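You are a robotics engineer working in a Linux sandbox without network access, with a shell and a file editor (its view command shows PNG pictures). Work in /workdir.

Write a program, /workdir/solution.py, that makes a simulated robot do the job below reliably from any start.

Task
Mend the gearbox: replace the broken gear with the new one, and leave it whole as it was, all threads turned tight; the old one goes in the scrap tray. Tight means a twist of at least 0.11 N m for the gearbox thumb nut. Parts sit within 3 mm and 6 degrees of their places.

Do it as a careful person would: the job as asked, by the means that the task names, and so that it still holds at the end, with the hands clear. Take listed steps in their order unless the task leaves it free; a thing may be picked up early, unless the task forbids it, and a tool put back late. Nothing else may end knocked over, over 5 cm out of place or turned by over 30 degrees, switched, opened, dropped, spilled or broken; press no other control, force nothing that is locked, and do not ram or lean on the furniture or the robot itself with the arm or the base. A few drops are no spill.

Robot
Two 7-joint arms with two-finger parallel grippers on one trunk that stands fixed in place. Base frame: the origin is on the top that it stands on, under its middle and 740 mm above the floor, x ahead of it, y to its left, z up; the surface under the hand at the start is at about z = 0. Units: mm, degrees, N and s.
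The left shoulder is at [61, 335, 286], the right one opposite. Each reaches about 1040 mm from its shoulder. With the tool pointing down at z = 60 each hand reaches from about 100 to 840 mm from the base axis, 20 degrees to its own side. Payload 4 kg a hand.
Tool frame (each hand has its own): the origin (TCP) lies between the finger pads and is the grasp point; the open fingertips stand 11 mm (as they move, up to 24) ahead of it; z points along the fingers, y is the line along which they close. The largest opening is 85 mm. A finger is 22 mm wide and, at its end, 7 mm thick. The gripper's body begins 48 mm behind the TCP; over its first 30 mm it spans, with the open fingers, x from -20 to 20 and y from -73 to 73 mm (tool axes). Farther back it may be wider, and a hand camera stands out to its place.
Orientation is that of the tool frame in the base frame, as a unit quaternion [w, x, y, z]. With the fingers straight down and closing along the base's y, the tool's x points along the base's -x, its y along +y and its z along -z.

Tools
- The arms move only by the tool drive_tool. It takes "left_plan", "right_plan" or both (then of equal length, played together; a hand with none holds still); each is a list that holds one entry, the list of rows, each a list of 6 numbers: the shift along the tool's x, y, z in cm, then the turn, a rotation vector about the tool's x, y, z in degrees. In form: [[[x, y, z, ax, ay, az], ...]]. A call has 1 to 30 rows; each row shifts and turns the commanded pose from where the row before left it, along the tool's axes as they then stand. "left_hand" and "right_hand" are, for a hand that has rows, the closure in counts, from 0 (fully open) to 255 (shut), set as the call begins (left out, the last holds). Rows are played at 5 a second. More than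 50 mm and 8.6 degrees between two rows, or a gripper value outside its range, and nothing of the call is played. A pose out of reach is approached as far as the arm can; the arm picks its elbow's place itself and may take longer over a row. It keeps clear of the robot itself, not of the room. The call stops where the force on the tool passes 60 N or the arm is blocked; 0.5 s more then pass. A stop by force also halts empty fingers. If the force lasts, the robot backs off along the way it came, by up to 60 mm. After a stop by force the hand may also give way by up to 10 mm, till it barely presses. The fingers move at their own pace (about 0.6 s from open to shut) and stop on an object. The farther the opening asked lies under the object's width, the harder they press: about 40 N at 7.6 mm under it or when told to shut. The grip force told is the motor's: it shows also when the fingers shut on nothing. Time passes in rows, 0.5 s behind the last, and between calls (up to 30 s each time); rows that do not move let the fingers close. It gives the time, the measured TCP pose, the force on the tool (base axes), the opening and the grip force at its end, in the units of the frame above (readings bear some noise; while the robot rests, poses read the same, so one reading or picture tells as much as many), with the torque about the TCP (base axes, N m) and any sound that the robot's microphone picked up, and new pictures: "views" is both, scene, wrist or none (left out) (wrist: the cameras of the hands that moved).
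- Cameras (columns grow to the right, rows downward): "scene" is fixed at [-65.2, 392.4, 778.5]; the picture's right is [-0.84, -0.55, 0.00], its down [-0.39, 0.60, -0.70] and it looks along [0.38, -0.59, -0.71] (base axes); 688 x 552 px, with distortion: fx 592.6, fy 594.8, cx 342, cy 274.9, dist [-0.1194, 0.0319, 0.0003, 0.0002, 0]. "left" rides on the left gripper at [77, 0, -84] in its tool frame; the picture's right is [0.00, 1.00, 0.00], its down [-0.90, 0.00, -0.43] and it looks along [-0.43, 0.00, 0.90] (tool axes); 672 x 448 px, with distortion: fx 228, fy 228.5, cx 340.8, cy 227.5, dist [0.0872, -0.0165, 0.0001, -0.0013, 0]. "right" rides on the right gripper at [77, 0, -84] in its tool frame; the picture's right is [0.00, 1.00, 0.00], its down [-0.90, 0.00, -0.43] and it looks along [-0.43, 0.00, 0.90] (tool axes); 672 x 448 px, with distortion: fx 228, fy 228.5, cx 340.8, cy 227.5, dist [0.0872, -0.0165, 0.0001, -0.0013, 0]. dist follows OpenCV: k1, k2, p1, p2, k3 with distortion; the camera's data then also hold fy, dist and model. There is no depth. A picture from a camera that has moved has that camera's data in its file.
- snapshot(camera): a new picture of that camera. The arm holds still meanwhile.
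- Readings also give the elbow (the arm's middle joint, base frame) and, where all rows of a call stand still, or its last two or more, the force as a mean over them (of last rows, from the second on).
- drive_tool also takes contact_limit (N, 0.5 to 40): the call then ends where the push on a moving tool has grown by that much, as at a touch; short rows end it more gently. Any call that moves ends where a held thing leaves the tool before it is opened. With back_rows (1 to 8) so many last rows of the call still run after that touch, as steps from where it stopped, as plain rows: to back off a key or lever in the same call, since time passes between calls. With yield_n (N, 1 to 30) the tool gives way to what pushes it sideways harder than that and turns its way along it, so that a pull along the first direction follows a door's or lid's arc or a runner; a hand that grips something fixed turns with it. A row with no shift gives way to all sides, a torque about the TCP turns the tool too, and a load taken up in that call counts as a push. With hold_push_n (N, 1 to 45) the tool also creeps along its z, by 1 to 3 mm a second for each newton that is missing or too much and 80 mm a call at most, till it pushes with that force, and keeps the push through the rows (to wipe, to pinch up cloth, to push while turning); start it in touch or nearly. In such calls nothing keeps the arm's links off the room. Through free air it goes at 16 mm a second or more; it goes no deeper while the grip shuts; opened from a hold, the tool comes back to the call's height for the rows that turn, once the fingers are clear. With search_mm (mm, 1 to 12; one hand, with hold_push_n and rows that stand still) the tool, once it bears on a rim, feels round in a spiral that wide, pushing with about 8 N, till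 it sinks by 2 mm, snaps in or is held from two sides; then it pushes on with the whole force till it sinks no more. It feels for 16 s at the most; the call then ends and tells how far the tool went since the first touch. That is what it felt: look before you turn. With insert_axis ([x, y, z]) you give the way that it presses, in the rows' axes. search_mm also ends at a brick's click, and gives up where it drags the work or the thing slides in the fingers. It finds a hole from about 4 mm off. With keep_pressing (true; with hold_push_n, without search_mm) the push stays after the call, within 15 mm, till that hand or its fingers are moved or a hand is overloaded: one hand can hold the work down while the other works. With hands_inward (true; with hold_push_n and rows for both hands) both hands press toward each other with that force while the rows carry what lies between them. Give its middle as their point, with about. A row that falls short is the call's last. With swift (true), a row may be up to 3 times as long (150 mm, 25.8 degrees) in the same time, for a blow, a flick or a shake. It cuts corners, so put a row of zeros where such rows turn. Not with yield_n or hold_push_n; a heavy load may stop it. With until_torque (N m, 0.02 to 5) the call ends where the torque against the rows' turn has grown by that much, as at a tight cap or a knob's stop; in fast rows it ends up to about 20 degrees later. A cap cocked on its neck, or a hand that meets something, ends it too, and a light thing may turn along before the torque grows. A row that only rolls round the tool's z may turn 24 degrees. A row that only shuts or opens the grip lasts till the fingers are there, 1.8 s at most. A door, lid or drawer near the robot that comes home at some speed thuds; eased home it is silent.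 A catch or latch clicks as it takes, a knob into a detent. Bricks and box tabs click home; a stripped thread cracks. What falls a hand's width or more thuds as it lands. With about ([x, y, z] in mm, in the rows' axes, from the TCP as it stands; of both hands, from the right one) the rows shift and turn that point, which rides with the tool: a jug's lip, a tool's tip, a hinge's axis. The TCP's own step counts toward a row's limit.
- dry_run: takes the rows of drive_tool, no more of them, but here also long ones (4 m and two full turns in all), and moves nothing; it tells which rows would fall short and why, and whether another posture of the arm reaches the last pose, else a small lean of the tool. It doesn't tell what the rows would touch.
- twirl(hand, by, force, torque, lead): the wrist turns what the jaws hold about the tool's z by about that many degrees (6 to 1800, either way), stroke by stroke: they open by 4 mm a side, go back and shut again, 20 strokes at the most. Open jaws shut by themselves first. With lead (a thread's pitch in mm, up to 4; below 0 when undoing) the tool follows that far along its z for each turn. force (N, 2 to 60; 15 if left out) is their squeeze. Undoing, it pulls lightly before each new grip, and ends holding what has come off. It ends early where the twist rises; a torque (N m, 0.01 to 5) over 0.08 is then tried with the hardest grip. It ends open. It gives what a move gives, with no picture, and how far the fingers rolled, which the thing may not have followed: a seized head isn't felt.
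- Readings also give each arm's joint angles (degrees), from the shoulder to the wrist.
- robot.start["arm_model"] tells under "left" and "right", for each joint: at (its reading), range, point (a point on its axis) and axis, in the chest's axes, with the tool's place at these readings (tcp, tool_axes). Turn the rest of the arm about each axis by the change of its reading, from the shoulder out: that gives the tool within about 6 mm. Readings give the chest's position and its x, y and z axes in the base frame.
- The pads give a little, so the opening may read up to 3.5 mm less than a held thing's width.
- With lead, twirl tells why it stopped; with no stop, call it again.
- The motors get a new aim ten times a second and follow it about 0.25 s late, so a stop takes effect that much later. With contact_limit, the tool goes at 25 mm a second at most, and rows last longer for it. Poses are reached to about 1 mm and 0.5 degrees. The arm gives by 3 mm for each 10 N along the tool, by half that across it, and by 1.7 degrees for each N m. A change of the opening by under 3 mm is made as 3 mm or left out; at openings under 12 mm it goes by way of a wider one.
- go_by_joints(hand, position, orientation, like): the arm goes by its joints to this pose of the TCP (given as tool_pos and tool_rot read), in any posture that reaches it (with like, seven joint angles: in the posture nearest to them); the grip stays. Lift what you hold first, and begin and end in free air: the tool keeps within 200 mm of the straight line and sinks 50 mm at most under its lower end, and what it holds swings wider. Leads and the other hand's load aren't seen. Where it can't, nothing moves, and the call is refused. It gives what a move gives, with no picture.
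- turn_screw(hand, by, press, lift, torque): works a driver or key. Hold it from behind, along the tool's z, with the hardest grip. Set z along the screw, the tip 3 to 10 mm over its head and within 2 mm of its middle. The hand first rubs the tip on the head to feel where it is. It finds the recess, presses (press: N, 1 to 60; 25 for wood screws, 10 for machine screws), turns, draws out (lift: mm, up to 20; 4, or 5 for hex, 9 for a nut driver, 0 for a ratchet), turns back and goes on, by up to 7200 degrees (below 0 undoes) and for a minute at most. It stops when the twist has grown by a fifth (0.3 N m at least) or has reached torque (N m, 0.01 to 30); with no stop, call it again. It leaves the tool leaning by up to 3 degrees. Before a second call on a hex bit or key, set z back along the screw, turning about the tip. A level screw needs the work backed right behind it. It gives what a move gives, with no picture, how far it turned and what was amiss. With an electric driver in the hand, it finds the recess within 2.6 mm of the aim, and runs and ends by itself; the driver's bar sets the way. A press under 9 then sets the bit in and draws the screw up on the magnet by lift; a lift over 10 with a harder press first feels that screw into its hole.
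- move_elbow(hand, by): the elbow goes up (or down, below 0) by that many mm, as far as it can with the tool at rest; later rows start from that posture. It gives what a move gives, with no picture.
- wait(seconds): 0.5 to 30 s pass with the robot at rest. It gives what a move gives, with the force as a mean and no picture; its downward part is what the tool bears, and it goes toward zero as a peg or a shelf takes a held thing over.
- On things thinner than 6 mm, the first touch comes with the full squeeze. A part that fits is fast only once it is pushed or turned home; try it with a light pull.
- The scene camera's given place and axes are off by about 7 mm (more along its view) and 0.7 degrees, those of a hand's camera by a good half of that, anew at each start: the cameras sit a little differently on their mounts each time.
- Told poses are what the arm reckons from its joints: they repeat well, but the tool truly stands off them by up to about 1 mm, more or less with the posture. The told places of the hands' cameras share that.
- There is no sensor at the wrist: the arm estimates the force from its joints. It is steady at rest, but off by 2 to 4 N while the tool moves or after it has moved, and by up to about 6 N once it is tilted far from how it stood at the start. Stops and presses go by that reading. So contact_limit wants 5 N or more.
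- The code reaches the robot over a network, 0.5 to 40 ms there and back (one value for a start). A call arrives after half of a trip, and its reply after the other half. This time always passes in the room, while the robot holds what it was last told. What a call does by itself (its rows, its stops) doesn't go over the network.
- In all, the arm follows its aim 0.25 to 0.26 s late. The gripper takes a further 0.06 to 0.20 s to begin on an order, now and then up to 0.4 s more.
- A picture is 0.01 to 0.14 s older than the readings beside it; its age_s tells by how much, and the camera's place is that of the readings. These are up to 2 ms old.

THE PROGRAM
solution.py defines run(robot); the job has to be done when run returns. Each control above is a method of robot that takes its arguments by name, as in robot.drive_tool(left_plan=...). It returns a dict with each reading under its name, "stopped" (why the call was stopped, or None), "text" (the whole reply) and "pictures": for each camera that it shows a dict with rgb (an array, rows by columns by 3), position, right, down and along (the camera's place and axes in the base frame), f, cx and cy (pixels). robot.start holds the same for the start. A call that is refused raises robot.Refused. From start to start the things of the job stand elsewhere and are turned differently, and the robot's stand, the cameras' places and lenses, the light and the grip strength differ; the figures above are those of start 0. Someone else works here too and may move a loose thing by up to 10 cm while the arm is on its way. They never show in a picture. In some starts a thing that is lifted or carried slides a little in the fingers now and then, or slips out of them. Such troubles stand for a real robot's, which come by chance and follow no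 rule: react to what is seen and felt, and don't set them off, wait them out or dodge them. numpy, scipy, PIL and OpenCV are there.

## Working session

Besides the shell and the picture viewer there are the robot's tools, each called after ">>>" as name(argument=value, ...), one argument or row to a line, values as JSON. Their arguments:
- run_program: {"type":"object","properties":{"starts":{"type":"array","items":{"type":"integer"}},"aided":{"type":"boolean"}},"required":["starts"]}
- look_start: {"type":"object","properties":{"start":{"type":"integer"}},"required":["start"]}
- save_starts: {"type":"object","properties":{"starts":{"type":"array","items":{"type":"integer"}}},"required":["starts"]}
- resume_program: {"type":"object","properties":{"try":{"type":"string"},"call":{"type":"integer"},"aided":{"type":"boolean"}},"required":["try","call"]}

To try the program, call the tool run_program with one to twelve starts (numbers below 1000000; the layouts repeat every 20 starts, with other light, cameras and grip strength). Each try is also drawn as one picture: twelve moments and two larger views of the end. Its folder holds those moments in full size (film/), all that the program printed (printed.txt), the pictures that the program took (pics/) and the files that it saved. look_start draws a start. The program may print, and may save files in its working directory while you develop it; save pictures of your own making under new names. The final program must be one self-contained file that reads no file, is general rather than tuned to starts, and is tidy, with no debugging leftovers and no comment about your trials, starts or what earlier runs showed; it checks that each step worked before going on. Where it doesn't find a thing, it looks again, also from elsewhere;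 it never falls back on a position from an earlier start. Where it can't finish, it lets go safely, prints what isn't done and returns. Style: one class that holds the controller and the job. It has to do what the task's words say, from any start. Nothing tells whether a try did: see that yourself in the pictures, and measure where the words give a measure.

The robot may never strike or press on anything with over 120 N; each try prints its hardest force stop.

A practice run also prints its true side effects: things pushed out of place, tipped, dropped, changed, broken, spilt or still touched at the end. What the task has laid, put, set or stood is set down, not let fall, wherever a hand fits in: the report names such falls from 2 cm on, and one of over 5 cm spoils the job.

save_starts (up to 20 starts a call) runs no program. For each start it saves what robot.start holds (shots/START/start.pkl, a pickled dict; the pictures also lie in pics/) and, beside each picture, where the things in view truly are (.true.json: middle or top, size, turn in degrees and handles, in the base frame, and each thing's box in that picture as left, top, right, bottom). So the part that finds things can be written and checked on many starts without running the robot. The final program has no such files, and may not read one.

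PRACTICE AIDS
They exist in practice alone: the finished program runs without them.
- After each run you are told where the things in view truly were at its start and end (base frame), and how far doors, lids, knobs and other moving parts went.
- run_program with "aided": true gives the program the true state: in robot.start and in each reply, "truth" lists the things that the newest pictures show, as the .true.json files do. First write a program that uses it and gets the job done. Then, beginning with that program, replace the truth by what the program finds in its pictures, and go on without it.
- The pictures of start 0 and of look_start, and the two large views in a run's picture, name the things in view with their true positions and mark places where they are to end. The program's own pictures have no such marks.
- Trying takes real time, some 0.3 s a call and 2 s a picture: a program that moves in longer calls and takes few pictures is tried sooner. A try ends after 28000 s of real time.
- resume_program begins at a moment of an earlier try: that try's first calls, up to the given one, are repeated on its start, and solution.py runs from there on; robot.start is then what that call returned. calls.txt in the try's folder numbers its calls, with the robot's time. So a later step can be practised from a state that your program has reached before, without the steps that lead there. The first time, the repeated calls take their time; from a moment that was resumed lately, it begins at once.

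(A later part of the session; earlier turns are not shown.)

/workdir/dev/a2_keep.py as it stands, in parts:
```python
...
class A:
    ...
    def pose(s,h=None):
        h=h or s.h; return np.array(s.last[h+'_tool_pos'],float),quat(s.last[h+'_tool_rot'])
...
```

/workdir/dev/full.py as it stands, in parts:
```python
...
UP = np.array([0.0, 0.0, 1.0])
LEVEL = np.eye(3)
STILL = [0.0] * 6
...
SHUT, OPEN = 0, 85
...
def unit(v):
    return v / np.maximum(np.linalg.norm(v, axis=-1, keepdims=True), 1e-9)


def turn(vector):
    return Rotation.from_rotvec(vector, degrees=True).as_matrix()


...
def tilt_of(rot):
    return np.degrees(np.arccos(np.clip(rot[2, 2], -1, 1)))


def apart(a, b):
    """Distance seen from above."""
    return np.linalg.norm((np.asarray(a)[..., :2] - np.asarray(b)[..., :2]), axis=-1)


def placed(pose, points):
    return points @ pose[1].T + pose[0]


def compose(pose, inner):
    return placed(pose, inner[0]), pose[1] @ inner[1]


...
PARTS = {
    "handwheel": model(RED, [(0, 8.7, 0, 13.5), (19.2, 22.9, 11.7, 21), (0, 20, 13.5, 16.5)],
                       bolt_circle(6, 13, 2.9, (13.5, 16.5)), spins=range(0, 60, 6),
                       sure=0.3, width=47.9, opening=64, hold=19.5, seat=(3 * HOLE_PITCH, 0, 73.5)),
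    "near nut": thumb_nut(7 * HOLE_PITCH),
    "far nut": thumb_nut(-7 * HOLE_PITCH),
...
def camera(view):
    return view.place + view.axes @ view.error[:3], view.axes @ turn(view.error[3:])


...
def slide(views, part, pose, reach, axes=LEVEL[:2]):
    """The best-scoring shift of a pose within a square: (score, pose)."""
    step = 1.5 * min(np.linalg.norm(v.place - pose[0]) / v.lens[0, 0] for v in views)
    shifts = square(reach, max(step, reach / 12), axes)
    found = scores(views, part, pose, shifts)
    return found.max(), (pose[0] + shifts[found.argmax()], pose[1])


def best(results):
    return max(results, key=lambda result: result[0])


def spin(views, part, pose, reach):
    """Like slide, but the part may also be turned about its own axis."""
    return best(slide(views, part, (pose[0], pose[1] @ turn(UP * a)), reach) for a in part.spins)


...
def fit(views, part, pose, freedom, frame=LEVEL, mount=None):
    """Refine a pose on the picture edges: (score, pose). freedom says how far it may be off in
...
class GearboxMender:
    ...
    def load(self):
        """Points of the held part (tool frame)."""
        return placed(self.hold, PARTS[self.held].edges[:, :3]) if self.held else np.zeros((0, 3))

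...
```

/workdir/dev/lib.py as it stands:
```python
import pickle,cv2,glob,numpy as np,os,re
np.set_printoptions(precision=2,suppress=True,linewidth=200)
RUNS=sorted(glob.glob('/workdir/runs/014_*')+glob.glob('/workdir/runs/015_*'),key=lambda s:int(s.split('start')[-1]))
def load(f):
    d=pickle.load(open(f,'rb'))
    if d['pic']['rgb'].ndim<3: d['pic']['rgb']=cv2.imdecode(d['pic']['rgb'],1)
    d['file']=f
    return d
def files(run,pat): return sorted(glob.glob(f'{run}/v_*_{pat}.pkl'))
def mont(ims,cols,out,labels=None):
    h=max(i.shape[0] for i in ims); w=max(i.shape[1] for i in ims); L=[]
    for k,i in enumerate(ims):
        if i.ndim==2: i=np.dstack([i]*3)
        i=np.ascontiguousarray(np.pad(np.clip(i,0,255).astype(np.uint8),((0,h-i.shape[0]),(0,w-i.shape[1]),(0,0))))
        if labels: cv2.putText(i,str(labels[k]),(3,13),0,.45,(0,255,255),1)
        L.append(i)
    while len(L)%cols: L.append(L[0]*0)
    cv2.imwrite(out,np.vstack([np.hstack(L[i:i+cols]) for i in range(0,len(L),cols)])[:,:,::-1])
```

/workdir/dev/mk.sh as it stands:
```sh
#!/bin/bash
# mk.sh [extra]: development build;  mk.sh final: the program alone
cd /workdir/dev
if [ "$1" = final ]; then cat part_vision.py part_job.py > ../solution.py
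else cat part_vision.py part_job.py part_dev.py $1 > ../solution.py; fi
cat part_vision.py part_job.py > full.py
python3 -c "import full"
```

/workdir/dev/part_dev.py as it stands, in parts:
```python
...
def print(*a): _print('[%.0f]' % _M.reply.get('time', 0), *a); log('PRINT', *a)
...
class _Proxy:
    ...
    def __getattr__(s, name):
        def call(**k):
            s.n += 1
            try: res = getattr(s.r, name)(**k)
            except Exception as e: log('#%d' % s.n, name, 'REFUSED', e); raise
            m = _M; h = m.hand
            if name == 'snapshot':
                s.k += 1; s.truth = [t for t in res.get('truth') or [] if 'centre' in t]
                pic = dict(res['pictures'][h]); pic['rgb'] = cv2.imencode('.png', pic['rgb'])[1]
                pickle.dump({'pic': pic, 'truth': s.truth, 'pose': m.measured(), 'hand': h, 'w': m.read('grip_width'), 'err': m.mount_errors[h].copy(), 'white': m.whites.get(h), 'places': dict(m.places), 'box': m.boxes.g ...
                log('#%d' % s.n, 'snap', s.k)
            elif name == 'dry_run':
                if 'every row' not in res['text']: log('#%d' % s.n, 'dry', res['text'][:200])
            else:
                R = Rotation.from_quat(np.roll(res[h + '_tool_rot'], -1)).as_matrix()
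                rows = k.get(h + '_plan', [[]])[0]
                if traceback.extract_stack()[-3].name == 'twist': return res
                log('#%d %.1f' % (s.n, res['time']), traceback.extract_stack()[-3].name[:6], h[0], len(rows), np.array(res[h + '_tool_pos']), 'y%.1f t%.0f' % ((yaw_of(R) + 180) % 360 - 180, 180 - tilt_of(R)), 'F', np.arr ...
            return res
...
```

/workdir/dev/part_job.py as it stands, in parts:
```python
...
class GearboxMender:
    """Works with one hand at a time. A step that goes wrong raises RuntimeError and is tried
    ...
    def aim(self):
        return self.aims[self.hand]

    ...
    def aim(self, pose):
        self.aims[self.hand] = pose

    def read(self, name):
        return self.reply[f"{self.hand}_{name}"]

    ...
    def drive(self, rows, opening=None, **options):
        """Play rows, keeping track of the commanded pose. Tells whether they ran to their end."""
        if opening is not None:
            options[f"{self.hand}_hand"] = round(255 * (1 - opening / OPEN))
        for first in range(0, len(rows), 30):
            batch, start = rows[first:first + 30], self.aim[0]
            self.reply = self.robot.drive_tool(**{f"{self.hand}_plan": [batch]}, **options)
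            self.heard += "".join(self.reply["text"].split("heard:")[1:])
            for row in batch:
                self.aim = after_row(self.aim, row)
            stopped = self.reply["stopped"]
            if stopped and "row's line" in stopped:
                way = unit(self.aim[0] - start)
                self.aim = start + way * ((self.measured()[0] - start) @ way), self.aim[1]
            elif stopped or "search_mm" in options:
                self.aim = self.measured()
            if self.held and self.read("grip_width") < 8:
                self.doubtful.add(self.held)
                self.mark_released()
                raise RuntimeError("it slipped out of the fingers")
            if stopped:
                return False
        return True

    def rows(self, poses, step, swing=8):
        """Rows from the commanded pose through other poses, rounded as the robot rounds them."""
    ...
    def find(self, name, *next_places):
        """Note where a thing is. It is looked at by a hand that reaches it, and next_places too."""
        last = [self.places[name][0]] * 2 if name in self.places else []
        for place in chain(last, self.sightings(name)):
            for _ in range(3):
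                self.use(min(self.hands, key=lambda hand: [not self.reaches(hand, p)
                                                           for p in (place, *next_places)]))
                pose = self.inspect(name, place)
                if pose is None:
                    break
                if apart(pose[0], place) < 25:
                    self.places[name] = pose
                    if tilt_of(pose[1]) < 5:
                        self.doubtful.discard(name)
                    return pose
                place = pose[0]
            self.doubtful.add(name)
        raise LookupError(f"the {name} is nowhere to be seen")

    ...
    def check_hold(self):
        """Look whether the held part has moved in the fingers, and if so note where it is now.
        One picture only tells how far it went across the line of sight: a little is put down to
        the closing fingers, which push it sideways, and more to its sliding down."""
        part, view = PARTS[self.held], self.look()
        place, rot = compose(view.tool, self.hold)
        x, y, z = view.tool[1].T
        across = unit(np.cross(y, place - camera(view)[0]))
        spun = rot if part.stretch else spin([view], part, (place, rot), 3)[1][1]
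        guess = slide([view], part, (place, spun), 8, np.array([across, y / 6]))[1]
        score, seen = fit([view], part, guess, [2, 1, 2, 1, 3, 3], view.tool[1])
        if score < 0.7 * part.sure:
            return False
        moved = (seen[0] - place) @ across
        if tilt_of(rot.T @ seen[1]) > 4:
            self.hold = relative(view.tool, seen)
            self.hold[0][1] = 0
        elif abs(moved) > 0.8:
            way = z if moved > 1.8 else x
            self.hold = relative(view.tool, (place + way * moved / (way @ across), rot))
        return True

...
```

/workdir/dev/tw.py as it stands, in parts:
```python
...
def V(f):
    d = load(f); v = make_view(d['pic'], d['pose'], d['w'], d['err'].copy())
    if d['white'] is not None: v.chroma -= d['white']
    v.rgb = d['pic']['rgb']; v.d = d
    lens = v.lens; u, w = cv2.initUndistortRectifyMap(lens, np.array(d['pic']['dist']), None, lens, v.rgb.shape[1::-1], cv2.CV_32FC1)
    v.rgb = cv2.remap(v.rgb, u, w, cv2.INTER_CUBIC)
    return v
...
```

```bash
cd /workdir/runs/028_start43; awk '/===== mount handwheel/,0' log.txt | cut -c1-260 | grep -v free_spot | head -70
```

```text
===== mount handwheel call 525
#528 910.5 move r 10 [169.6 -69.4 126.4] y-90.0 t0 F [-0.6  1.5  0.2] w 85.1 el634 {'right_hand': 0} 
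#529 snap 55
   > spot handwheel 0.69 [169.5 -70.2  10.5] h30.1 t0 cpu 0.1
   > inspect handwheel [169.5 -70.2  10.5] h30.1 t0 TRUE [170.0, -70.0, 11.0] y-90.0 t0 cpu 0.3
#532 912.1 move r 4 [169.2 -70.1  74.7] y-90.0 t0 F [-0.7  1.1  1. ] w 64.0 el612 {'right_hand': 63} 
#533 913.2 touch r 3 [169.3 -70.   61.2] y-90.0 t0 F [ 0.6 -0.7  1.1] w 64.0 el606 {'contact_limit': 10} 
#534 snap 56
     fit pick_up 0.74 [169.8 -69.7  10.5] h30.1 t0
#535 915.4 touch r 8 [169.2 -69.9  31.2] y-90.0 t0 F [-0.8 -0.2  0.8] w 64.0 el590 {'contact_limit': 10} 
#536 917.1 settle r 6 [169.  -69.8  31.3] y-90.2 t0 F [-2.6  1.  -0.1] w 64.0 el591  
#537 917.9 move r 1 [169.3 -70.1  30.3] y-90.2 t0 F [-2.3  0.9 -0.3] w 64.0 el590  
#538 919.5 close_ r 1 [169.3 -70.1  30.4] y-90.2 t0 F [-2.7  0.8 -0.5] w 48.0 el590 {'right_hand': 255} 
#540 920.7 move r 7 [169.2 -70.3  58.3] y-90.2 t0 F [-0.6  0.6 -0.5] w 15.7 el605  row 5 (right hand): the held thing left the tool; the commanded pose is now the
PRINT handwheel: the hand did not get where it should
#543 922.2 move r 3 [169.2 -70.4  78.2] y-90.2 t0 F [-0.8  1.  -1.3] w 0.0 el616  
PRINT handwheel: it slipped out of the fingers
#546 923.2 move r 2 [169.4 -70.  105.7] y-90.2 t0 F [-0.7  0.2 -1.4] w 0.0 el628  
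#547 926.7 move r 15 [169.3 -70.2 108.8] y15.1 t0 F [-0.7  0.4 -3.1] w 85.1 el524 {'right_hand': 0} 
#548 snap 57
#551 933.2 move r 29 [169.4 -69.8 108. ] y165.1 t0 F [-0.6 -0.5  0. ] w 85.1 el676 {'right_hand': 0} 
#552 snap 58
#555 936.9 move r 15 [169.2 -70.1 108.5] y-90.0 t0 F [ 0.5  0.6 -0.4] w 85.1 el631 {'right_hand': 0} 
#556 snap 59
   > spot handwheel 0.71 [166.4 -69.   10.7] h31.1 t0 cpu 3.3
   > inspect handwheel [166.4 -69.   10.7] h31.1 t0 TRUE [166.0, -70.0, 11.0] y-89.0 t0 cpu 3.6
#559 941.4 move r 3 [166.  -69.   72.3] y-90.2 t0 F [-1.1  0.6  1. ] w 64.0 el614 {'right_hand': 63} 
#560 942.5 touch r 3 [166.2 -68.7  60. ] y-90.2 t0 F [0.2 0.1 2. ] w 64.0 el609 {'contact_limit': 10} 
#561 snap 60
     fit pick_up 0.74 [166.5 -68.6  10.7] h30.8 t0
#562 944.7 touch r 8 [166.2 -69.   30.8] y-90.2 t0 F [-0.8  1.7  0.6] w 64.0 el593 {'contact_limit': 10} 
#563 946.5 settle r 6 [166.3 -69.1  30.7] y-90.0 t0 F [-0.5  1.5 -0.3] w 64.0 el593  
#564 948.1 close_ r 1 [166.3 -69.1  30.8] y-90.0 t0 F [-0.5  1.7 -0.2] w 48.0 el593 {'right_hand': 255} 
#566 950.0 move r 7 [166.9 -69.2  79.1] y-90.2 t0 F [ 0.9  1.1 -1. ] w 48.0 el618  
#567 952.3 move r 9 [288.6  38.8 119.6] y-90.0 t0 F [-2.  -0.9 -0.7] w 48.0 el572  
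#568 snap 61
     fit check_hold 0.64 [288.6  38.5  99. ] h30.4 t0
   > check_hold handwheel True [ 0.4  0.  20.1] lean -0.2 at [288.6  39.1  99.5] TRUE [288.0, 38.0, 100.0] y-89.0 t0 cpu 0.1
#569 953.2 move r 1 [288.6  38.4 119.7] y-90.0 t0 F [-2.1 -0.7 -0.6] w 48.0 el573  
#570 954.9 settle r 6 [288.5  39.  119.3] y-89.9 t0 F [ 0.   0.5 -0.7] w 48.0 el572  
#571 957.5 touch r 10 [289.3  39.1  94.7] y-89.9 t0 F [-0.2  0.2  1.4] w 48.0 el562 {'contact_limit': 7} row 10 (right hand): CONTACT; the
#572 958.6 releas r 1 [289.3  39.1  94.7] y-89.9 t0 F [0.  0.1 0.9] w 64.8 el562 {'right_hand': 63} 
#574 959.5 move r 2 [288.5  38.4 121.9] y-89.9 t0 F [-1.   0.2 -1.2] w 64.8 el576  
#575 960.9 move r 1 [288.6  38.4 121.8] y-89.9 t0 F [-1.3  0.1 -1.3] w 0.0 el576 {'right_hand': 255} 
#576 963.0 touch r 9 [289.1  38.4 104.8] y-89.9 t0 F [-0.8  1.3  1.7] w 0.0 el569 {'contact_limit': 7} row 8 (right hand): CONTACT; the 
#577 965.5 press_ r 10 [289.1  39.2 104.2] y-89.8 t0 F [-1.5 -3.9 24.9] w 0.0 el570 {'hold_push_n': 25} 
#578 968.0 press_ r 10 [288.7  39.2 103.3] y-89.8 t1 F [ -4.2 -10.8  45.1] w 0.0 el570 {'hold_push_n': 45}  heard: snap
#579 968.8 press_ r 1 [288.8  39.1 118.1] y-89.9 t0 F [ 0.5  1.3 -0.2] w 0.0 el576  
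#582 969.5 move r 1 [288.5  38.6 122.6] y-89.9 t0 F [ 1.   0.5 -1. ] w 0.0 el578  
#583 970.8 move r 1 [289.6  39.4 125. ] y-89.8 t0 F [-0.8 -0.9  0.6] w 84.8 el581 {'right_hand': 0} 
#584 snap 62
     fit inspect 0.73 [288.8  39.   73.6] h90.0 t0
   > inspect handwheel [288.8  38.9  73.5] h89.7 t0 TRUE [288.0, 38.0, 74.0] y-89.0 t0 cpu 0.2
PRINT The gearbox is mended and the broken gear is in the scrap tray.
#585 971.6 releas r 1 [289.6  39.4 125. ] y-89.8 t0 F [-0.8 -1.   0.5] w 84.8 el581 {'right_hand': 0} 
#587 975.2 move r 15 [ 329.7 -170.1  330.7] y-89.8 t0 F [-0.8  0.3 -1. ] w 84.8 el654  
#589 978.9 move r 16 [ 449.9 -440.3  380.4] y-89.9 t0 F [ 0.3  0.3 -0.2] w 84.8 el612 {'right_hand': 0} 
```

```bash
cd /workdir/runs; grep -H "left the tool" */log.txt | cut -c1-200; cat ../dev/t22.py; cat ../dev/tw.py
```

```text
023_start2/log.txt:#277 437.4 move r 7 [415.9 168.8 100.2] y-90.1 t0 F [-0.6 -1.4  0. ] w 0.0  row 7 (right hand): the held thing left the tool; the commanded pose is now the
023_start9/log.txt:#110 202.6 move r 17 [346.8 178.1  73.6] y-73.9 t0 F [ 1.3 -2.3  0.4] w 0.0  row 15 (right hand): the held thing left the tool; the commanded pose is now th
023_start9/log.txt:#258 435.0 move l 12 [ 238.6 -161.5   98.5] y90.2 t0 F [-0.4 -2.3  0.8] w 0.0  row 11 (left hand): the held thing left the tool; the commanded pose is now the
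027_start24/log.txt:#365 548.3 move r 13 [ 330.6 -220.    74.6] y-89.7 t0 F [-0.6 -0.7 -1.9] w 0.0  row 1 (right hand): the held thing left the tool; the commanded pose is now the
027_start35/log.txt:#312 503.6 move r 11 [ 296.  -134.4   99.1] y-90.0 t0 F [-1.7 -0.2 -1.4] w 0.0  row 7 (right hand): the held thing left the tool; the commanded pose is now the
027_start35/log.txt:#465 754.4 move r 6 [192.8  -9.   74.2] y-90.2 t0 F [-0.3 -1.1 -0.9] w 0.0  row 6 (right hand): the held thing left the tool; the commanded pose is now the
028_start43/log.txt:#540 920.7 move r 7 [169.2 -70.3  58.3] y-90.2 t0 F [-0.6  0.6 -0.5] w 15.7 el605  row 5 (right hand): the held thing left the tool; the commanded pose is now the
028_start44/log.txt:#330 486.2 move r 13 [ 358.9 -175.1   95.6] y-39.8 t0 F [-0.1  0.  -1.1] w 0.0 el620  row 7 (right hand): the held thing left the tool; the commanded pose is now the
from tw import *
TN = {'handwheel':'red handwheel','near nut':'gearbox thumb nut','far nut':'gearbox thumb nut','top plate':'green top plate','yellow gear':'yellow gear','broken gear':'broken gear','new gear':'new gear'}
import re
# old runs: truth in tool frame between grasp and arrival
for r in RUNS:
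    last={}
    for l in open(r+'/printed.txt'):
        m=re.match(r'\s+TRUTH \d+ (\w+) (\w+) \[(.*?)\] (\S+) tilt (\d+) in tool \[(.*)\]',l)
        if not m: continue
        tag,name=m.group(1,2); p=np.array(m.group(6).split(),float)
        if tag=='grasped': last[name]=p
        elif tag in('held','over') and name in last:
            d=p-last[name]
            if np.abs(d).max()>2.2 or int(m.group(5))>3: print(r[-11:],tag,name,d,'tilt',m.group(5))
for r in sorted(glob.glob('/workdir/runs/02[37]_*')):
    for f in sorted(glob.glob(r+'/v_*.pkl')):
        d=pickle.load(open(f,'rb'))
        if not d['held']: continue
        v=V(f); part=PARTS[d['held']]; p0=compose(v.tool,d['hold'])
        c=[t for t in d['truth'] if t['name']==TN[d['held']]]
        if not c: continue
        t=min(c,key=lambda t:np.linalg.norm(t['centre']-p0[0]))
        spun = p0[1] if part.stretch else spin([v], part, p0, 3)[1][1]
        s0=fit([v],part,(p0[0],spun),[1.5,1,1.5,1,3,3],v.tool[1])
        ray=unit(p0[0]-camera(v)[0]); ac=unit(np.cross(ray,v.tool[1][:,1])); sh=s0[1][0]-p0[0]
        print(f[14:],d['held'][:8].ljust(8),'true',(t['centre']-p0[0])@v.tool[1],t['tilt'],'%.2f across %.1f along %.1f y %.1f tip %.1f'%(s0[0],sh@ac,sh@ray,sh@v.tool[1][:,1],tilt_of(p0[1].T@s0[1][1])))
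from lib import *
import full
from full import *
def V(f):
    d = load(f); v = make_view(d['pic'], d['pose'], d['w'], d['err'].copy())
    if d['white'] is not None: v.chroma -= d['white']
    v.rgb = d['pic']['rgb']; v.d = d
    lens = v.lens; u, w = cv2.initUndistortRectifyMap(lens, np.array(d['pic']['dist']), None, lens, v.rgb.shape[1::-1], cv2.CV_32FC1)
    v.rgb = cv2.remap(v.rgb, u, w, cv2.INTER_CUBIC)
    return v
def crop(v, part, poses, r=45, k=6, cols=((255,0,0),(0,255,255),(0,0,255))):
    c = project(v, poses[0][0]).round().astype(int)
    im = np.pad(v.rgb, ((r, r), (r, r), (0, 0)))[c[1]:c[1] + 2 * r, c[0]:c[0] + 2 * r]
    im = cv2.resize(im, None, fx=k, fy=k, interpolation=cv2.INTER_CUBIC)
    if part:
      for pose, col in zip(poses, cols):
        pts = visible_edges(part, pose, camera(v)[0])[0]; px = project(v, pts); ok = in_sight(v, pts, px)
        for p, o in zip((px - c + r + .5) * k, ok):
            if o > .5: cv2.circle(im, tuple(p.astype(int)), 2, col, -1)
    return im
```

```bash
cd /workdir/runs; grep -h "check_hold" 028*/log.txt | grep ">" | cut -c1-160; for d in 028*; do echo $d $(grep -o " el[0-9]*" $d/log.txt | tr -d ' el' | sort -n | head -1); done
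```

```text
   > check_hold new gear True [-0.9 -0.  33.5] lean -0.0 at [ 388.7 -100.2  102.6] TRUE [388.0, -99.0, 103.0] y-32.0 t0 cpu 0.1
   > check_hold yellow gear True [ 0.4 -0.  32.9] lean 0.1 at [ 389.2 -138.9   97.6] TRUE [389.0, -138.0, 98.0] y-90.0 t0 cpu 0.1
   > check_hold top plate True [-1.  0. 20.] lean 0.0 at [ 389.9 -100.9   85. ] TRUE [390.0, -100.0, 85.0] y-90.0 t0 cpu 0.1
   > check_hold far nut True [-0.   0.  20.1] lean 0.2 at [ 388.  -190.3   87. ] TRUE [387.0, -190.0, 87.0] y-40.0 t0 cpu 0.1
   > check_hold near nut True [ 0.4 -0.  20.4] lean 0.2 at [388.3 -12.5  87.7] TRUE [387.0, -13.0, 88.0] y-38.0 t0 cpu 0.1
   > check_hold handwheel True [ 0.5 -0.  19.7] lean 0.2 at [388.1 -63.6  99.6] TRUE [388.0, -62.0, 100.0] y-90.0 t0 cpu 0.1
   > check_hold new gear True [-0.8 -0.  33.1] lean 0.0 at [388.8 -49.5 101.7] TRUE [389.0, -49.0, 102.0] y-170.0 t1 cpu 0.1
   > check_hold yellow gear True [ 1.4  0.  34.1] lean -0.1 at [388.2 -86.9  99.5] TRUE [388.0, -88.0, 98.0] y-95.0 t1 cpu 0.1
   > check_hold top plate True [ 0.7 -0.  21. ] lean 0.0 at [388.6 -50.5  83.8] TRUE [389.0, -51.0, 84.0] y-90.0 t0 cpu 0.1
   > check_hold far nut True [-0.3  0.  20.2] lean -0.1 at [ 389.9 -138.9   86.8] TRUE [389.0, -139.0, 87.0] y-39.0 t0 cpu 0.1
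   > check_hold near nut True [-0.7 -0.  20.5] lean -0.2 at [390.5  39.3  86.7] TRUE [390.0, 39.0, 87.0] y-37.0 t0 cpu 0.1
   > check_hold handwheel True [ 0.1  0.  19.5] lean -0.3 at [387.9 -11.8  99.5] TRUE [388.0, -11.0, 100.0] y-90.0 t0 cpu 0.1
   > check_hold new gear True [-0.1  0.  32.8] lean -0.1 at [289.    1.4 101.3] TRUE [289.0, 1.0, 102.0] y110.0 t1 cpu 0.1
   > check_hold yellow gear True [-4.9  0.  34.2] lean -0.3 at [289.1 -41.   97.7] TRUE [289.0, -42.0, 99.0] y-88.0 t33 cpu 0.1
   > check_hold yellow gear True [-0.2  0.  33. ] lean -0.5 at [288.6 -36.3  95.7] TRUE [288.0, -37.0, 96.0] y-78.0 t0 cpu 0.1
   > check_hold top plate True [ 2.2 -0.  19.7] lean 0.0 at [289.3   1.7  85.7] TRUE [289.0, 0.0, 85.0] y-90.0 t0 cpu 0.1
   > check_hold far nut True [ 1.1 -0.  20.6] lean -0.6 at [288.  -88.   86.1] TRUE [289.0, -88.0, 86.0] y-43.0 t0 cpu 0.1
   > check_hold near nut True [ 0.6  0.  19.4] lean -0.5 at [288.7  89.8  86.9] TRUE [289.0, 90.0, 87.0] y-39.0 t0 cpu 0.1
   > check_hold handwheel True [ 0.4  0.  20.1] lean -0.2 at [288.6  39.1  99.5] TRUE [288.0, 38.0, 100.0] y-89.0 t0 cpu 0.1
   > check_hold new gear True [ 0.2 -0.  33. ] lean 0.2 at [387.9 -49.  101.8] TRUE [388.0, -49.0, 102.0] y179.0 t1 cpu 0.1
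   > check_hold yellow gear True [-0.   0.  33.1] lean -0.0 at [387.8 -87.3  98.2] TRUE [388.0, -88.0, 98.0] y-90.0 t1 cpu 0.1
   > check_hold top plate True [-0.6  0.  19.8] lean 0.0 at [388.  -49.2  85.3] TRUE [388.0, -50.0, 85.0] y-90.0 t0 cpu 0.1
   > check_hold far nut True [ 0.6  0.  20.6] lean 0.2 at [ 388.4 -137.4   87. ] TRUE [389.0, -137.0, 87.0] y-35.0 t0 cpu 0.1
   > check_hold near nut True [-1.6  0.  20. ] lean 0.0 at [389.4  39.9  86.8] TRUE [389.0, 40.0, 87.0] y-37.0 t0 cpu 0.1
   > check_hold handwheel True [ 0.5  0.  19.7] lean -0.0 at [387.2 -11.6  99.6] TRUE [387.0, -12.0, 100.0] y-90.0 t0 cpu 0.1
   > check_hold new gear True [-0.6  0.  33. ] lean 0.0 at [337.6   0.6 102.5] TRUE [338.0, 0.0, 102.0] y-8.0 t1 cpu 0.1
   > check_hold yellow gear True [-0.2  0.  32.8] lean -0.0 at [338.1 -37.   97.7] TRUE [338.0, -38.0, 98.0] y-90.0 t1 cpu 0.1
   > check_hold top plate True [-0.2  0.  19.7] lean 0.0 at [338.2   1.   85. ] TRUE [338.0, 0.0, 85.0] y-90.0 t0 cpu 0.1
   > check_hold far nut True [-0.7  0.  20.8] lean -0.2 at [337.8 -88.2  86.8] TRUE [338.0, -88.0, 87.0] y-42.0 t0 cpu 0.1
   > check_hold near nut True [-1.8  0.  20.7] lean -0.2 at [338.5  90.1  87.3] TRUE [338.0, 90.0, 87.0] y-42.0 t0 cpu 0.1
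   > check_hold handwheel True [ 0.5 -0.  18.8] lean -0.1 at [337.8  39.1  99.1] TRUE [337.0, 38.0, 99.0] y-90.0 t0 cpu 0.1
   > check_hold new gear True [-0.  -0.  32.6] lean 0.0 at [288.7  -1.2 101.7] TRUE [288.0, 0.0, 102.0] y-98.0 t1 cpu 0.1
   > check_hold yellow gear True [-0.  -0.  33.6] lean 0.1 at [289.  -39.6  97.6] TRUE [289.0, -39.0, 98.0] y-93.0 t1 cpu 0.1
   > check_hold top plate True [ 0.6  0.  19.8] lean 0.0 at [288.6  -1.9  84.9] TRUE [288.0, -1.0, 85.0] y-90.0 t0 cpu 0.1
   > check_hold far nut True [ 0.4 -0.  19.4] lean -0.2 at [289.7 -90.   86.7] TRUE [288.0, -90.0, 87.0] y-36.0 t0 cpu 0.1
   > check_hold near nut True [-0.  -0.  20.7] lean 0.0 at [289.4  87.4  87.2] TRUE [288.0, 87.0, 87.0] y-35.0 t1 cpu 0.1
   > check_hold handwheel True [-0.1 -0.  19.3] lean -0.1 at [288.8  37.   99. ] TRUE [289.0, 38.0, 99.0] y-90.0 t1 cpu 0.1
   > check_hold new gear True [ 0.   0.  33.2] lean 0.3 at [337.8   1.4 102. ] TRUE [338.0, 0.0, 102.0] y-13.0 t0 cpu 0.1
   > check_hold yellow gear True [-0.6  0.  32.3] lean 0.4 at [338.6 -36.6  97.4] TRUE [339.0, -38.0, 98.0] y-90.0 t0 cpu 0.1
   > check_hold top plate True [ 1.  -0.  19.7] lean -0.0 at [338.4   2.3  84.5] TRUE [339.0, 1.0, 85.0] y-90.0 t0 cpu 0.1
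   > check_hold far nut True [-1.6  0.  19.8] lean 0.2 at [340.  -86.9  86.8] TRUE [339.0, -87.0, 87.0] y-46.0 t0 cpu 0.1
   > check_hold near nut True [-3. -0. 21.] lean 0.2 at [340.4  91.7  87.8] TRUE [340.0, 91.0, 88.0] y-44.0 t0 cpu 0.1
   > check_hold handwheel True [-0.4  0.  19.5] lean 0.2 at [338.   39.3  99.8] TRUE [338.0, 38.0, 100.0] y-90.0 t0 cpu 0.1
   > check_hold new gear True [ 0.2 -0.  32.8] lean -0.1 at [388.7 -99.4 101.9] TRUE [389.0, -100.0, 102.0] y67.0 t1 cpu 0.1
   > check_hold yellow gear True [ 0.5 -0.  32.7] lean -0.2 at [ 388.9 -137.5   97.4] TRUE [388.0, -138.0, 98.0] y-90.0 t0 cpu 0.1
   > check_hold top plate True [-0.1 -0.  19.7] lean 0.0 at [388.2 -99.8  85.1] TRUE [388.0, -100.0, 85.0] y-90.0 t0 cpu 0.1
   > check_hold far nut True [ 0.1 -0.  20.2] lean 0.1 at [ 387.9 -188.1   87.2] TRUE [388.0, -188.0, 87.0] y-42.0 t0 cpu 0.1
   > check_hold near nut True [-0.   0.  20.3] lean 0.0 at [389.4 -10.6  87.2] TRUE [390.0, -11.0, 87.0] y-42.0 t0 cpu 0.1
   > check_hold handwheel True [-0.1  0.  20.3] lean 0.1 at [388.6 -61.2 100. ] TRUE [388.0, -62.0, 100.0] y-85.0 t0 cpu 0.1
028_start34 443
028_start42 412
028_start43 426
028_start44 441
028_start49 417
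028_start51 394
028_start53 450
028_start55 453
```

```bash
cd /workdir/dev; cat > t24.py <<'EOF'
from tw import *
import time
TN = {'handwheel':'red handwheel','near nut':'gearbox thumb nut','far nut':'gearbox thumb nut','top plate':'green top plate','yellow gear':'yellow gear','broken gear':'broken gear','new gear':'new gear'}
def job(f):
    d=pickle.load(open(f,'rb'))
    if not d['held']: return
    view=V(f); part=PARTS[d['held']]; place,rot=compose(view.tool,d['hold'])
    c=[t for t in d['truth'] if t['name']==TN[d['held']]]
    if not c: return
    t=min(c,key=lambda t:np.linalg.norm(t['centre']-place))
    x,y,z=view.tool[1].T
    across = unit(np.cross(y, place - camera(view)[0]))
    pads=view.tool[0]+z*18
    out=[]
    t0=time.time()
    for tip in range(-48,49,12):
        r=turn(y*tip); p=pads+r@(place-pads)
        spun = r@rot if part.stretch else spin([view], part, (p, r@rot), 3)[1][1]
        guess = slide([view], part, (p, spun), 8, np.array([across, y / 6]))[1]
        score, seen = fit([view], part, guess, [2, 1, 2, 1, 3, 3], view.tool[1])
        out.append((score,tilt_of(rot.T@seen[1])))
    b=int(np.argmax([o[0] for o in out]))
    return '%s %s t%d | '%(f[14:],d['held'][:8].ljust(8),t['tilt'])+' '.join('%.2f'%o[0] for o in out)+' best %d tilt %.0f ratio %.2f'%(b*12-48,out[b][1],out[b][0]/max(out[4][0],.01)),b,out[b][0]/max(out[4][0],.01),t['tilt']
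from multiprocessing import Pool
fs=sorted(glob.glob('/workdir/runs/02[378]_*/v_*.pkl'))
with Pool(4) as p: R=[r for r in p.map(job,fs) if r]
print(len(R))
for r in R:
    if r[2]>1.03 or r[3]>3: print(r[0])
EOF
nproc; time python3 t24.py
```

```text
2
148
027_start30/v_029.pkl new gear t1 | 0.09 0.16 0.16 0.16 0.31 0.34 0.16 0.09 0.07 best 12 tilt 1 ratio 1.07
028_start43/v_036.pkl yellow g t33 | 0.34 0.42 0.35 0.37 0.26 0.23 0.20 0.14 0.05 best -36 tilt 35 ratio 1.58
real	0m31.834s
user	0m58.165s
sys	0m1.723s
```

```bash
cd /workdir/dev; cp part_job.py part_job_v2.py; python3 - <<'EOF'
s=open('part_job.py').read()
old=s[s.index("        spun = rot if part.stretch else spin([view]"):s.index("        if score < 0.7 * part.sure:\n            return False")]
new='''        pads, found = placed(view.tool, 18 * UP), []
        for tip in (turn(y * angle) for angle in range(-48, 49, 12)):
            guess = pads + tip @ (place - pads), tip @ rot
            if not part.stretch:
                guess = guess[0], spin([view], part, guess, 3)[1][1]
            guess = slide([view], part, guess, 8, np.array([across, y / 6]))[1]
            score, seen = fit([view], part, guess, [2, 1, 2, 1, 3, 3], view.tool[1])
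            found.append((score * (1 if np.allclose(tip, LEVEL) else 0.9), seen))
        score, seen = best(found)
'''
s=s.replace(old,new)
s=s.replace('''                if apart(pose[0], place) < 25:
                    self.places[name] = pose
                    if tilt_of(pose[1]) < 5:
                        self.doubtful.discard(name)
                    return pose
                place = pose[0]
''','''                if apart(pose[0], place) < (25 if name in self.doubtful else 10):
                    self.places[name] = pose
                    if tilt_of(pose[1]) < 5:
                        self.doubtful.discard(name)
                    return pose
                self.doubtful.add(name)
                place = pose[0]
''')
s=s.replace('''            if self.held and self.read("grip_width") < 8:
''','''            if self.held and (self.read("grip_width") < 8 or "left the tool" in (stopped or "")):
''')
open('part_job.py','w').write(s)
EOF
cat > x_drop.py <<'EOF'

# dev only: lets go of carried parts at random moments to exercise the recovery
_P, _MAX, _ONLY = 0.3, 5, None
_drive = GearboxMender.drive
_state = {'rng': None, 'n': 0}
def _d(s, rows, opening=None, **o):
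    if _state['rng'] is None: _state['rng'] = np.random.default_rng(int(abs(s.robot.start['right_tool_pos'][0] * 977 + s.robot.start['pictures']['scene']['rgb'][::37, ::41].sum())))
    rng = _state['rng']; st = [f.name for f in traceback.extract_stack()]
    if s.held and 'travel' in st and len(rows) > 3 and _state['n'] < _MAX and (_ONLY is None or s.held in _ONLY) and rng.random() < _P * (0.3 if len(rows) < 8 else 1):
        _state['n'] += 1; k = int(rng.integers(1, len(rows) - 1))
        _drive(s, rows[:k], opening, **o); name = s.held
        print('DROP', name, s.aim[0])
        w = s.read('grip_width'); s.held = None
        _drive(s, rows[k:k + 2], min(85, w + 25)); s.held = name
        return _drive(s, [STILL], SHUT)
    return _drive(s, rows, opening, **o)
GearboxMender.drive = _d
EOF
./mk.sh x_drop.py; sed -i "s/traceback.extract_stack()\[-3\].name\[:6\]/[f.name for f in traceback.extract_stack()[:-1] if f.name not in ('drive','_d')][-1][:6]/; s/if traceback.extract_stack()\[-3\].name == 'twist'/if 'twist' in [f.name for f in traceback.extract_stack()]/" part_dev.py; ./mk.sh x_drop.py
```

```text
(no output)
```

>>> run_program(
  starts=[0,1,2,3,4,5],
  aided=true,
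)

```text
start 0: the program ran to its end; ended at 221 s after 174 calls; force stops 0; side effects: none; picture: runs/029_start0/film.png
truly, at the start (base frame, mm): steel pinion middle [338.0, 38.0, 49.0], turned -90.0 degrees; new gear middle [412.0, 187.0, 18.0], turned -40.0 degrees; yellow gear middle [338.0, -38.0, 40.0], turned -90.0 degrees; green top plate middle [338.0, 0.0, 55.0], turned -90.0 degrees; gearbox thumb nut middle [338.0, 89.0, 66.0], turned -90.0 degrees; gearbox thumb nut middle [338.0, -89.0, 66.0], turned -90.0 degrees; red handwheel middle [338.0, 38.0, 74.0], turned -90.0 degrees; broken gear middle [338.0, 0.0, 40.0], turned -90.0 degrees; scrap tray top [233.0, -262.0, 4.0], turned -57.0 degrees; leaflet middle [575.0, -15.0, 133.0], turned -91.0 degrees; brass pole middle [428.0, 299.0, 47.0], turned -90.0 degrees; brass pole middle [428.0, 337.0, 47.0], turned -90.0 degrees; scrap tray middle [233.0, -262.0, 12.0], turned -57.0 degrees; white horse middle [358.0, 344.0, 22.0], turned -97.0 degrees; brass pole middle [428.0, 375.0, 47.0], turned -90.0 degrees; white horse middle [303.0, 340.0, 22.0], turned -87.0 degrees
truly, at the end (base frame, mm): steel pinion middle [338.0, 38.0, 49.0], turned -90.0 degrees; new gear middle [412.0, 187.0, 18.0], turned -40.0 degrees; yellow gear middle [338.0, -38.0, 40.0], turned -90.0 degrees; green top plate middle [338.0, 0.0, 55.0], turned -90.0 degrees; gearbox thumb nut middle [338.0, 89.0, 66.0], turned -90.0 degrees; gearbox thumb nut middle [338.0, -89.0, 66.0], turned -90.0 degrees; red handwheel middle [271.0, 177.0, 24.0], turned 120.0 degrees; broken gear middle [338.0, 0.0, 40.0], turned -90.0 degrees; scrap tray top [233.0, -262.0, 4.0], turned -57.0 degrees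; scrap tray middle [233.0, -262.0, 12.0], turned -57.0 degrees; leaflet middle [577.0, 590.0, 133.0], turned -90.0 degrees; leaflet middle [575.0, -15.0, 133.0], turned -91.0 degrees; brass pole middle [428.0, 299.0, 47.0], turned -90.0 degrees; pole block middle [428.0, 375.0, 7.0], turned -90.0 degrees
[79] DROP handwheel [330.   52.5 119. ]
[81] handwheel: it slipped out of the fingers
[139] DROP handwheel [316.2  65.3 115.1]
[142] handwheel: it slipped out of the fingers
[206] handwheel: this hand cannot get at it
[214] handwheel: the place is out of reach
[215] handwheel: the place is out of reach
[216] handwheel: the place is out of reach
[217] handwheel: the place is out of reach
[218] handwheel: the place is out of reach
[218] handwheel: the place is out of reach
[219] handwheel: the place is out of reach
[219] Stopped, as too many tries with the handwheel. Not done: strip handwheel, strip near nut, strip far nut, strip top plate, strip yellow gear, scrap broken gear, mount new gear, mount yellow gear, mount top plate, mount far nut, mount near nut, mount handwheel
[221] The hand is not clear, as the place is out of reach.

start 1: the program ran to its end; ended at 1079 s after 667 calls; force stops 0; side effects: none; picture: runs/029_start1/film.png
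truly, at the start (base frame, mm): steel pinion middle [338.0, 38.0, 49.0], turned -90.0 degrees; new gear middle [127.0, -64.0, 18.0], turned -155.0 degrees; yellow gear middle [338.0, -38.0, 40.0], turned -90.0 degrees; green top plate middle [338.0, 0.0, 55.0], turned -90.0 degrees; gearbox thumb nut middle [338.0, 89.0, 66.0], turned -90.0 degrees; gearbox thumb nut middle [338.0, -89.0, 66.0], turned -90.0 degrees; red handwheel middle [338.0, 38.0, 74.0], turned -90.0 degrees; broken gear middle [338.0, 0.0, 40.0], turned -90.0 degrees; leaflet middle [546.0, 13.0, 133.0], turned -95.0 degrees; brass pole middle [428.0, 299.0, 47.0], turned -90.0 degrees; brass pole middle [428.0, 337.0, 47.0], turned -90.0 degrees; white horse middle [358.0, 344.0, 22.0], turned -97.0 degrees; brass pole middle [428.0, 375.0, 47.0], turned -90.0 degrees; white horse middle [303.0, 340.0, 22.0], turned -87.0 degrees; pole block middle [428.0, 375.0, 7.0], turned -90.0 degrees; brass pole middle [428.0, 413.0, 47.0], turned -90.0 degrees
truly, at the end (base frame, mm): steel pinion middle [338.0, 38.0, 49.0], turned -90.0 degrees; new gear middle [338.0, 0.0, 40.0], turned -155.0 degrees; yellow gear middle [338.0, -38.0, 40.0], turned -89.0 degrees; green top plate middle [338.0, 0.0, 55.0], turned -90.0 degrees; gearbox thumb nut middle [338.0, 89.0, 66.0], turned -68.0 degrees; gearbox thumb nut middle [338.0, -89.0, 66.0], turned -37.0 degrees; red handwheel middle [338.0, 38.0, 74.0], turned -112.0 degrees; broken gear middle [186.0, -211.0, 22.0], turned -90.0 degrees; scrap tray top [186.0, -215.0, 4.0], turned -57.0 degrees; brass pole middle [428.0, 451.0, 47.0], turned -90.0 degrees; brass pole middle [428.0, 413.0, 47.0], turned -90.0 degrees; leaflet middle [577.0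, 590.0, 133.0], turned -90.0 degrees; brass pole middle [428.0, 375.0, 47.0], turned -90.0 degrees; brass pole middle [428.0, 337.0, 47.0], turned -90.0 degrees; white horse middle [353.0, 444.0, 22.0], turned -86.0 degrees; brass pole middle [428.0, 299.0, 47.0], turned -90.0 degrees
[80] DROP handwheel [322.5  68.1 114.3]
[82] handwheel: it slipped out of the fingers
[131] DROP handwheel [174.9  74.2  43.7]
[133] handwheel: it slipped out of the fingers
[180] DROP handwheel [255.7 169.3  83.7]
[182] handwheel: it slipped out of the fingers
[229] DROP handwheel [238.6 156.5  57.7]
[232] handwheel: it slipped out of the fingers
[260] DROP handwheel [240.8 154.   53.9]
[262] handwheel: it slipped out of the fingers
[873] far nut: tight at 0.20 N m
[1026] near nut: tight at 0.21 N m
[1070] The gearbox is mended and the broken gear is in the scrap tray.

start 2: the program ran to its end; ended at 987 s after 997 calls; force stops 0; side effects: none; picture: runs/029_start2/film.png
truly, at the start (base frame, mm): new gear middle [208.0, 187.0, 18.0], turned -170.0 degrees; yellow gear middle [388.0, -88.0, 40.0], turned -90.0 degrees; green top plate middle [388.0, -50.0, 55.0], turned -90.0 degrees; gearbox thumb nut middle [388.0, 39.0, 66.0], turned -90.0 degrees; gearbox thumb nut middle [388.0, -139.0, 66.0], turned -90.0 degrees; red handwheel middle [388.0, -12.0, 74.0], turned -90.0 degrees; broken gear middle [388.0, -50.0, 40.0], turned -90.0 degrees; scrap tray top [207.0, -34.0, 4.0], turned 66.0 degrees; leaflet middle [600.0, -41.0, 133.0], turned -86.0 degrees; brass pole middle [478.0, 249.0, 47.0], turned -90.0 degrees; white horse middle [353.0, 290.0, 22.0], turned -87.0 degrees; scrap tray middle [207.0, -34.0, 12.0], turned 66.0 degrees;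 brass pole middle [478.0, 287.0, 47.0], turned -90.0 degrees; white horse middle [408.0, 295.0, 22.0], turned -97.0 degrees; white horse middle [295.0, 315.0, 22.0], turned -95.0 degrees; brass pole middle [478.0, 325.0, 47.0], turned -90.0 degrees
truly, at the end (base frame, mm): steel pinion middle [388.0, -12.0, 49.0], turned -82.0 degrees; new gear middle [388.0, -50.0, 40.0], turned -170.0 degrees; yellow gear middle [248.0, 190.0, 18.0], turned -165.0 degrees; green top plate middle [282.0, -198.0, 5.0], turned -90.0 degrees; gearbox thumb nut middle [283.0, 60.0, 6.0], turned -28.0 degrees; gearbox thumb nut middle [387.0, -243.0, 6.0], turned -133.0 degrees; red handwheel middle [334.0, 148.0, 24.0], turned 135.0 degrees; broken gear middle [187.0, -30.0, 22.0], turned -101.0 degrees; leaflet middle [627.0, 540.0, 133.0], turned -90.0 degrees; roundabout base middle [368.0, 540.0, 96.0], turned -90.0 degrees; pole block middle [478.0, 325.0, 7.0], turned -90.0 degrees; brass pole middle [478.0, 249.0, 47.0], turned -90.0 degrees
[79] DROP handwheel [362.9   7.8 107.9]
[82] handwheel: it slipped out of the fingers
[275] DROP near nut [348.9  46.8  96.8]
[277] near nut: it slipped out of the fingers
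[511] DROP broken gear [370.5 -48.3 134.8]
[513] broken gear: it slipped out of the fingers
[700] DROP yellow gear [262.9   9.4  98.8]
[702] yellow gear: it slipped out of the fingers
[749] yellow gear: it has to be set down and taken anew
[792] yellow gear: it has to be set down and taken anew
[836] yellow gear: it has to be set down and taken anew
[863] yellow gear: this hand cannot get at it
[884] yellow gear: this hand cannot get at it
[906] yellow gear: this hand cannot get at it
[926] yellow gear: this hand cannot get at it
[948] yellow gear: this hand cannot get at it
[969] yellow gear: this hand cannot get at it
[969] Stopped, as too many tries with the yellow gear. Not done: mount yellow gear, mount top plate, mount far nut, mount near nut, mount handwheel

start 3: the program ran to its end; ended at 994 s after 657 calls; force stops 0; side effects: none; picture: runs/029_start3/film.png
truly, at the start (base frame, mm): new gear middle [112.0, 13.0, 18.0], turned 110.0 degrees; yellow gear middle [288.0, -38.0, 40.0], turned -90.0 degrees; green top plate middle [288.0, 0.0, 55.0], turned -90.0 degrees; gearbox thumb nut middle [288.0, 89.0, 66.0], turned -90.0 degrees; gearbox thumb nut middle [288.0, -89.0, 66.0], turned -90.0 degrees; red handwheel middle [288.0, 38.0, 74.0], turned -90.0 degrees; broken gear middle [288.0, 0.0, 40.0], turned -90.0 degrees; scrap tray top [190.0, -240.0, 4.0], turned 16.0 degrees; brass pole middle [378.0, 299.0, 47.0], turned -90.0 degrees; leaflet middle [518.0, -71.0, 133.0], turned -86.0 degrees; brass pole middle [378.0, 337.0, 47.0], turned -90.0 degrees; brass pole middle [378.0, 375.0, 47.0], turned -90.0 degrees; white horse middle [308.0, 345.0, 22.0], turned -97.0 degrees; pole block middle [378.0, 375.0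, 7.0], turned -90.0 degrees; brass pole middle [378.0, 413.0, 47.0], turned -90.0 degrees; white horse middle [253.0, 340.0, 22.0], turned -87.0 degrees
truly, at the end (base frame, mm): steel pinion middle [288.0, 38.0, 49.0], turned -85.0 degrees; new gear middle [288.0, 0.0, 40.0], turned 107.0 degrees; yellow gear middle [288.0, -38.0, 40.0], turned -90.0 degrees; green top plate middle [205.0, 15.0, 5.0], turned -88.0 degrees; gearbox thumb nut middle [228.0, 167.0, 6.0], turned -165.0 degrees; gearbox thumb nut middle [300.0, -192.0, 6.0], turned -104.0 degrees; red handwheel middle [175.0, -71.0, 11.0], turned -94.0 degrees; broken gear middle [190.0, -239.0, 22.0], turned -90.0 degrees; scrap tray top [190.0, -240.0, 4.0], turned 16.0 degrees; brass pole middle [378.0, 299.0, 47.0], turned -90.0 degrees; pole block middle [378.0, 375.0, 7.0], turned -90.0 degrees; white horse middle [303.0, 445.0, 22.0], turned -86.0 degrees; white horse middle [308.0, 345.0, 22.0], turned -97.0 degrees
[321] far nut: it slipped out of the fingers
[433] DROP top plate [179.9  86.1  76.5]
[435] top plate: it slipped out of the fingers
[607] DROP new gear [152.1  10.1  99.4]
[609] new gear: it slipped out of the fingers
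[732] DROP top plate [262.1  21.6 113.8]
[734] top plate: it slipped out of the fingers
[776] top plate: something is in the fingers' way
[803] top plate: something is in the fingers' way
[829] top plate: something is in the fingers' way
[854] top plate: something is in the fingers' way
[880] top plate: something is in the fingers' way
[906] top plate: something is in the fingers' way
[932] top plate: something is in the fingers' way
[957] top plate: something is in the fingers' way
[983] top plate: something is in the fingers' way
[983] Stopped, as too many tries with the top plate. Not done: mount top plate, mount far nut, mount near nut, mount handwheel

start 4: the program ran to its end; ended at 766 s after 457 calls; force stops 0; side effects: none; picture: runs/029_start4/film.png
truly, at the start (base frame, mm): steel pinion middle [388.0, -12.0, 49.0], turned -90.0 degrees; new gear middle [280.0, 198.0, 18.0], turned 179.0 degrees; yellow gear middle [388.0, -88.0, 40.0], turned -90.0 degrees; green top plate middle [388.0, -50.0, 55.0], turned -90.0 degrees; gearbox thumb nut middle [388.0, 39.0, 66.0], turned -90.0 degrees; gearbox thumb nut middle [388.0, -139.0, 66.0], turned -90.0 degrees; red handwheel middle [388.0, -12.0, 74.0], turned -90.0 degrees; broken gear middle [388.0, -50.0, 40.0], turned -90.0 degrees; scrap tray top [187.0, -115.0, 4.0], turned -98.0 degrees; brass pole middle [478.0, 249.0, 47.0], turned -90.0 degrees; brass pole middle [478.0, 287.0, 47.0], turned -90.0 degrees; white horse middle [408.0, 294.0, 22.0], turned -97.0 degrees; white horse middle [353.0, 289.0, 22.0], turned -87.0 degrees; brass pole middle [478.0, 325.0, 47.0], turned -90.0 degrees; leaflet middle [583.0, -64.0, 133.0], turned -78.0 degrees; brass pole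 middle [478.0, 363.0, 47.0], turned -90.0 degrees
truly, at the end (base frame, mm): steel pinion middle [388.0, -12.0, 49.0], turned -90.0 degrees; new gear middle [280.0, 198.0, 18.0], turned 179.0 degrees; yellow gear middle [388.0, -88.0, 40.0], turned -89.0 degrees; green top plate middle [345.0, -53.0, 38.0], turned -71.0 degrees; gearbox thumb nut middle [305.0, 105.0, 6.0], turned -103.0 degrees; gearbox thumb nut middle [327.0, -218.0, 6.0], turned 76.0 degrees; red handwheel middle [367.0, 154.0, 11.0], turned -90.0 degrees; broken gear middle [388.0, -50.0, 40.0], turned -90.0 degrees; scrap tray top [187.0, -115.0, 4.0], turned -98.0 degrees; brass pole middle [478.0, 401.0, 47.0], turned -90.0 degrees; leaflet middle [627.0, 540.0, 133.0], turned -90.0 degrees; brass pole middle [478.0, 363.0, 47.0], turned -90.0 degrees; white horse middle [403.0, 394.0, 22.0], turned -86.0 degrees; brass pole middle [478.0, 325.0, 47.0], turned -90.0 degrees; white horse middle [348.0, 389.0, 22.0], turned -81.0 degrees; brass pole middle [478.0, 287.0, 47.0], turned -90.0 degrees
[200] DROP near nut [383.7  43.5 107.6]
[202] near nut: it slipped out of the fingers
[344] DROP far nut [ 360.1 -174.8   96.8]
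[346] far nut: it slipped out of the fingers
[402] DROP top plate [373.4 -44.4 112.9]
[405] top plate: it slipped out of the fingers
[752] Stopped, as the top plate is nowhere to be seen. Not done: strip top plate, strip yellow gear, scrap broken gear, mount new gear, mount yellow gear, mount top plate, mount far nut, mount near nut, mount handwheel

start 5: the program ran to its end; ended at 1047 s after 642 calls; force stops 0; side effects: none; picture: runs/029_start5/film.png
truly, at the start (base frame, mm): new gear middle [177.0, -116.0, 18.0], turned -29.0 degrees; yellow gear middle [388.0, -88.0, 40.0], turned -90.0 degrees; green top plate middle [388.0, -50.0, 55.0], turned -90.0 degrees; gearbox thumb nut middle [388.0, 39.0, 66.0], turned -90.0 degrees; gearbox thumb nut middle [388.0, -139.0, 66.0], turned -90.0 degrees; red handwheel middle [388.0, -12.0, 74.0], turned -90.0 degrees; broken gear middle [388.0, -50.0, 40.0], turned -90.0 degrees; scrap tray top [280.0, -268.0, 4.0], turned -166.0 degrees; leaflet middle [569.0, -159.0, 133.0], turned -89.0 degrees; brass pole middle [478.0, 249.0, 47.0], turned -90.0 degrees; brass pole middle [478.0, 287.0, 47.0], turned -90.0 degrees; brass pole middle [478.0, 325.0, 47.0], turned -90.0 degrees; white horse middle [408.0, 294.0, 22.0], turned -97.0 degrees; scrap tray middle [280.0, -268.0, 12.0], turned -166.0 degrees; pole block middle [478.0, 325.0, 7.0], turned -90.0 degrees; brass pole middle [478.0, 363.0, 47.0], turned -90.0 degrees
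truly, at the end (base frame, mm): steel pinion middle [388.0, -12.0, 49.0], turned -87.0 degrees; new gear middle [388.0, -50.0, 40.0], turned -32.0 degrees; yellow gear middle [388.0, -88.0, 40.0], turned -90.0 degrees; green top plate middle [388.0, -50.0, 55.0], turned -90.0 degrees; gearbox thumb nut middle [388.0, 39.0, 66.0], turned -94.0 degrees; gearbox thumb nut middle [388.0, -139.0, 66.0], turned -86.0 degrees; red handwheel middle [388.0, -12.0, 74.0], turned -37.0 degrees; broken gear middle [280.0, -267.0, 22.0], turned -90.0 degrees; scrap tray top [280.0, -268.0, 4.0], turned -166.0 degrees; brass pole middle [478.0, 401.0, 47.0], turned -90.0 degrees; leaflet middle [627.0, 540.0, 133.0], turned -90.0 degrees; brass pole middle [478.0, 363.0, 47.0], turned -90.0 degrees; white horse middle [403.0, 394.0, 22.0], turned -86.0 degrees; brass pole middle [478.0, 325.0, 47.0], turned -90.0 degrees; white horse middle [348.0, 389.0, 22.0], turned -81.0 degrees; roundabout base middle [368.0, 540.0, 96.0], turned -90.0 degrees
[80] DROP handwheel [374.6  18.9 114. ]
[82] handwheel: it slipped out of the fingers
[489] DROP new gear [ 178.  -116.1   64.8]
[491] new gear: it slipped out of the fingers
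[573] DROP top plate [275.5 -50.2  38.3]
[576] top plate: it slipped out of the fingers
[774] far nut: tight at 0.24 N m
[930] near nut: tight at 0.19 N m
[970] DROP handwheel [352.2 183.2  78.6]
[972] handwheel: it slipped out of the fingers
[1039] The gearbox is mended and the broken gear is in the scrap tray.
```

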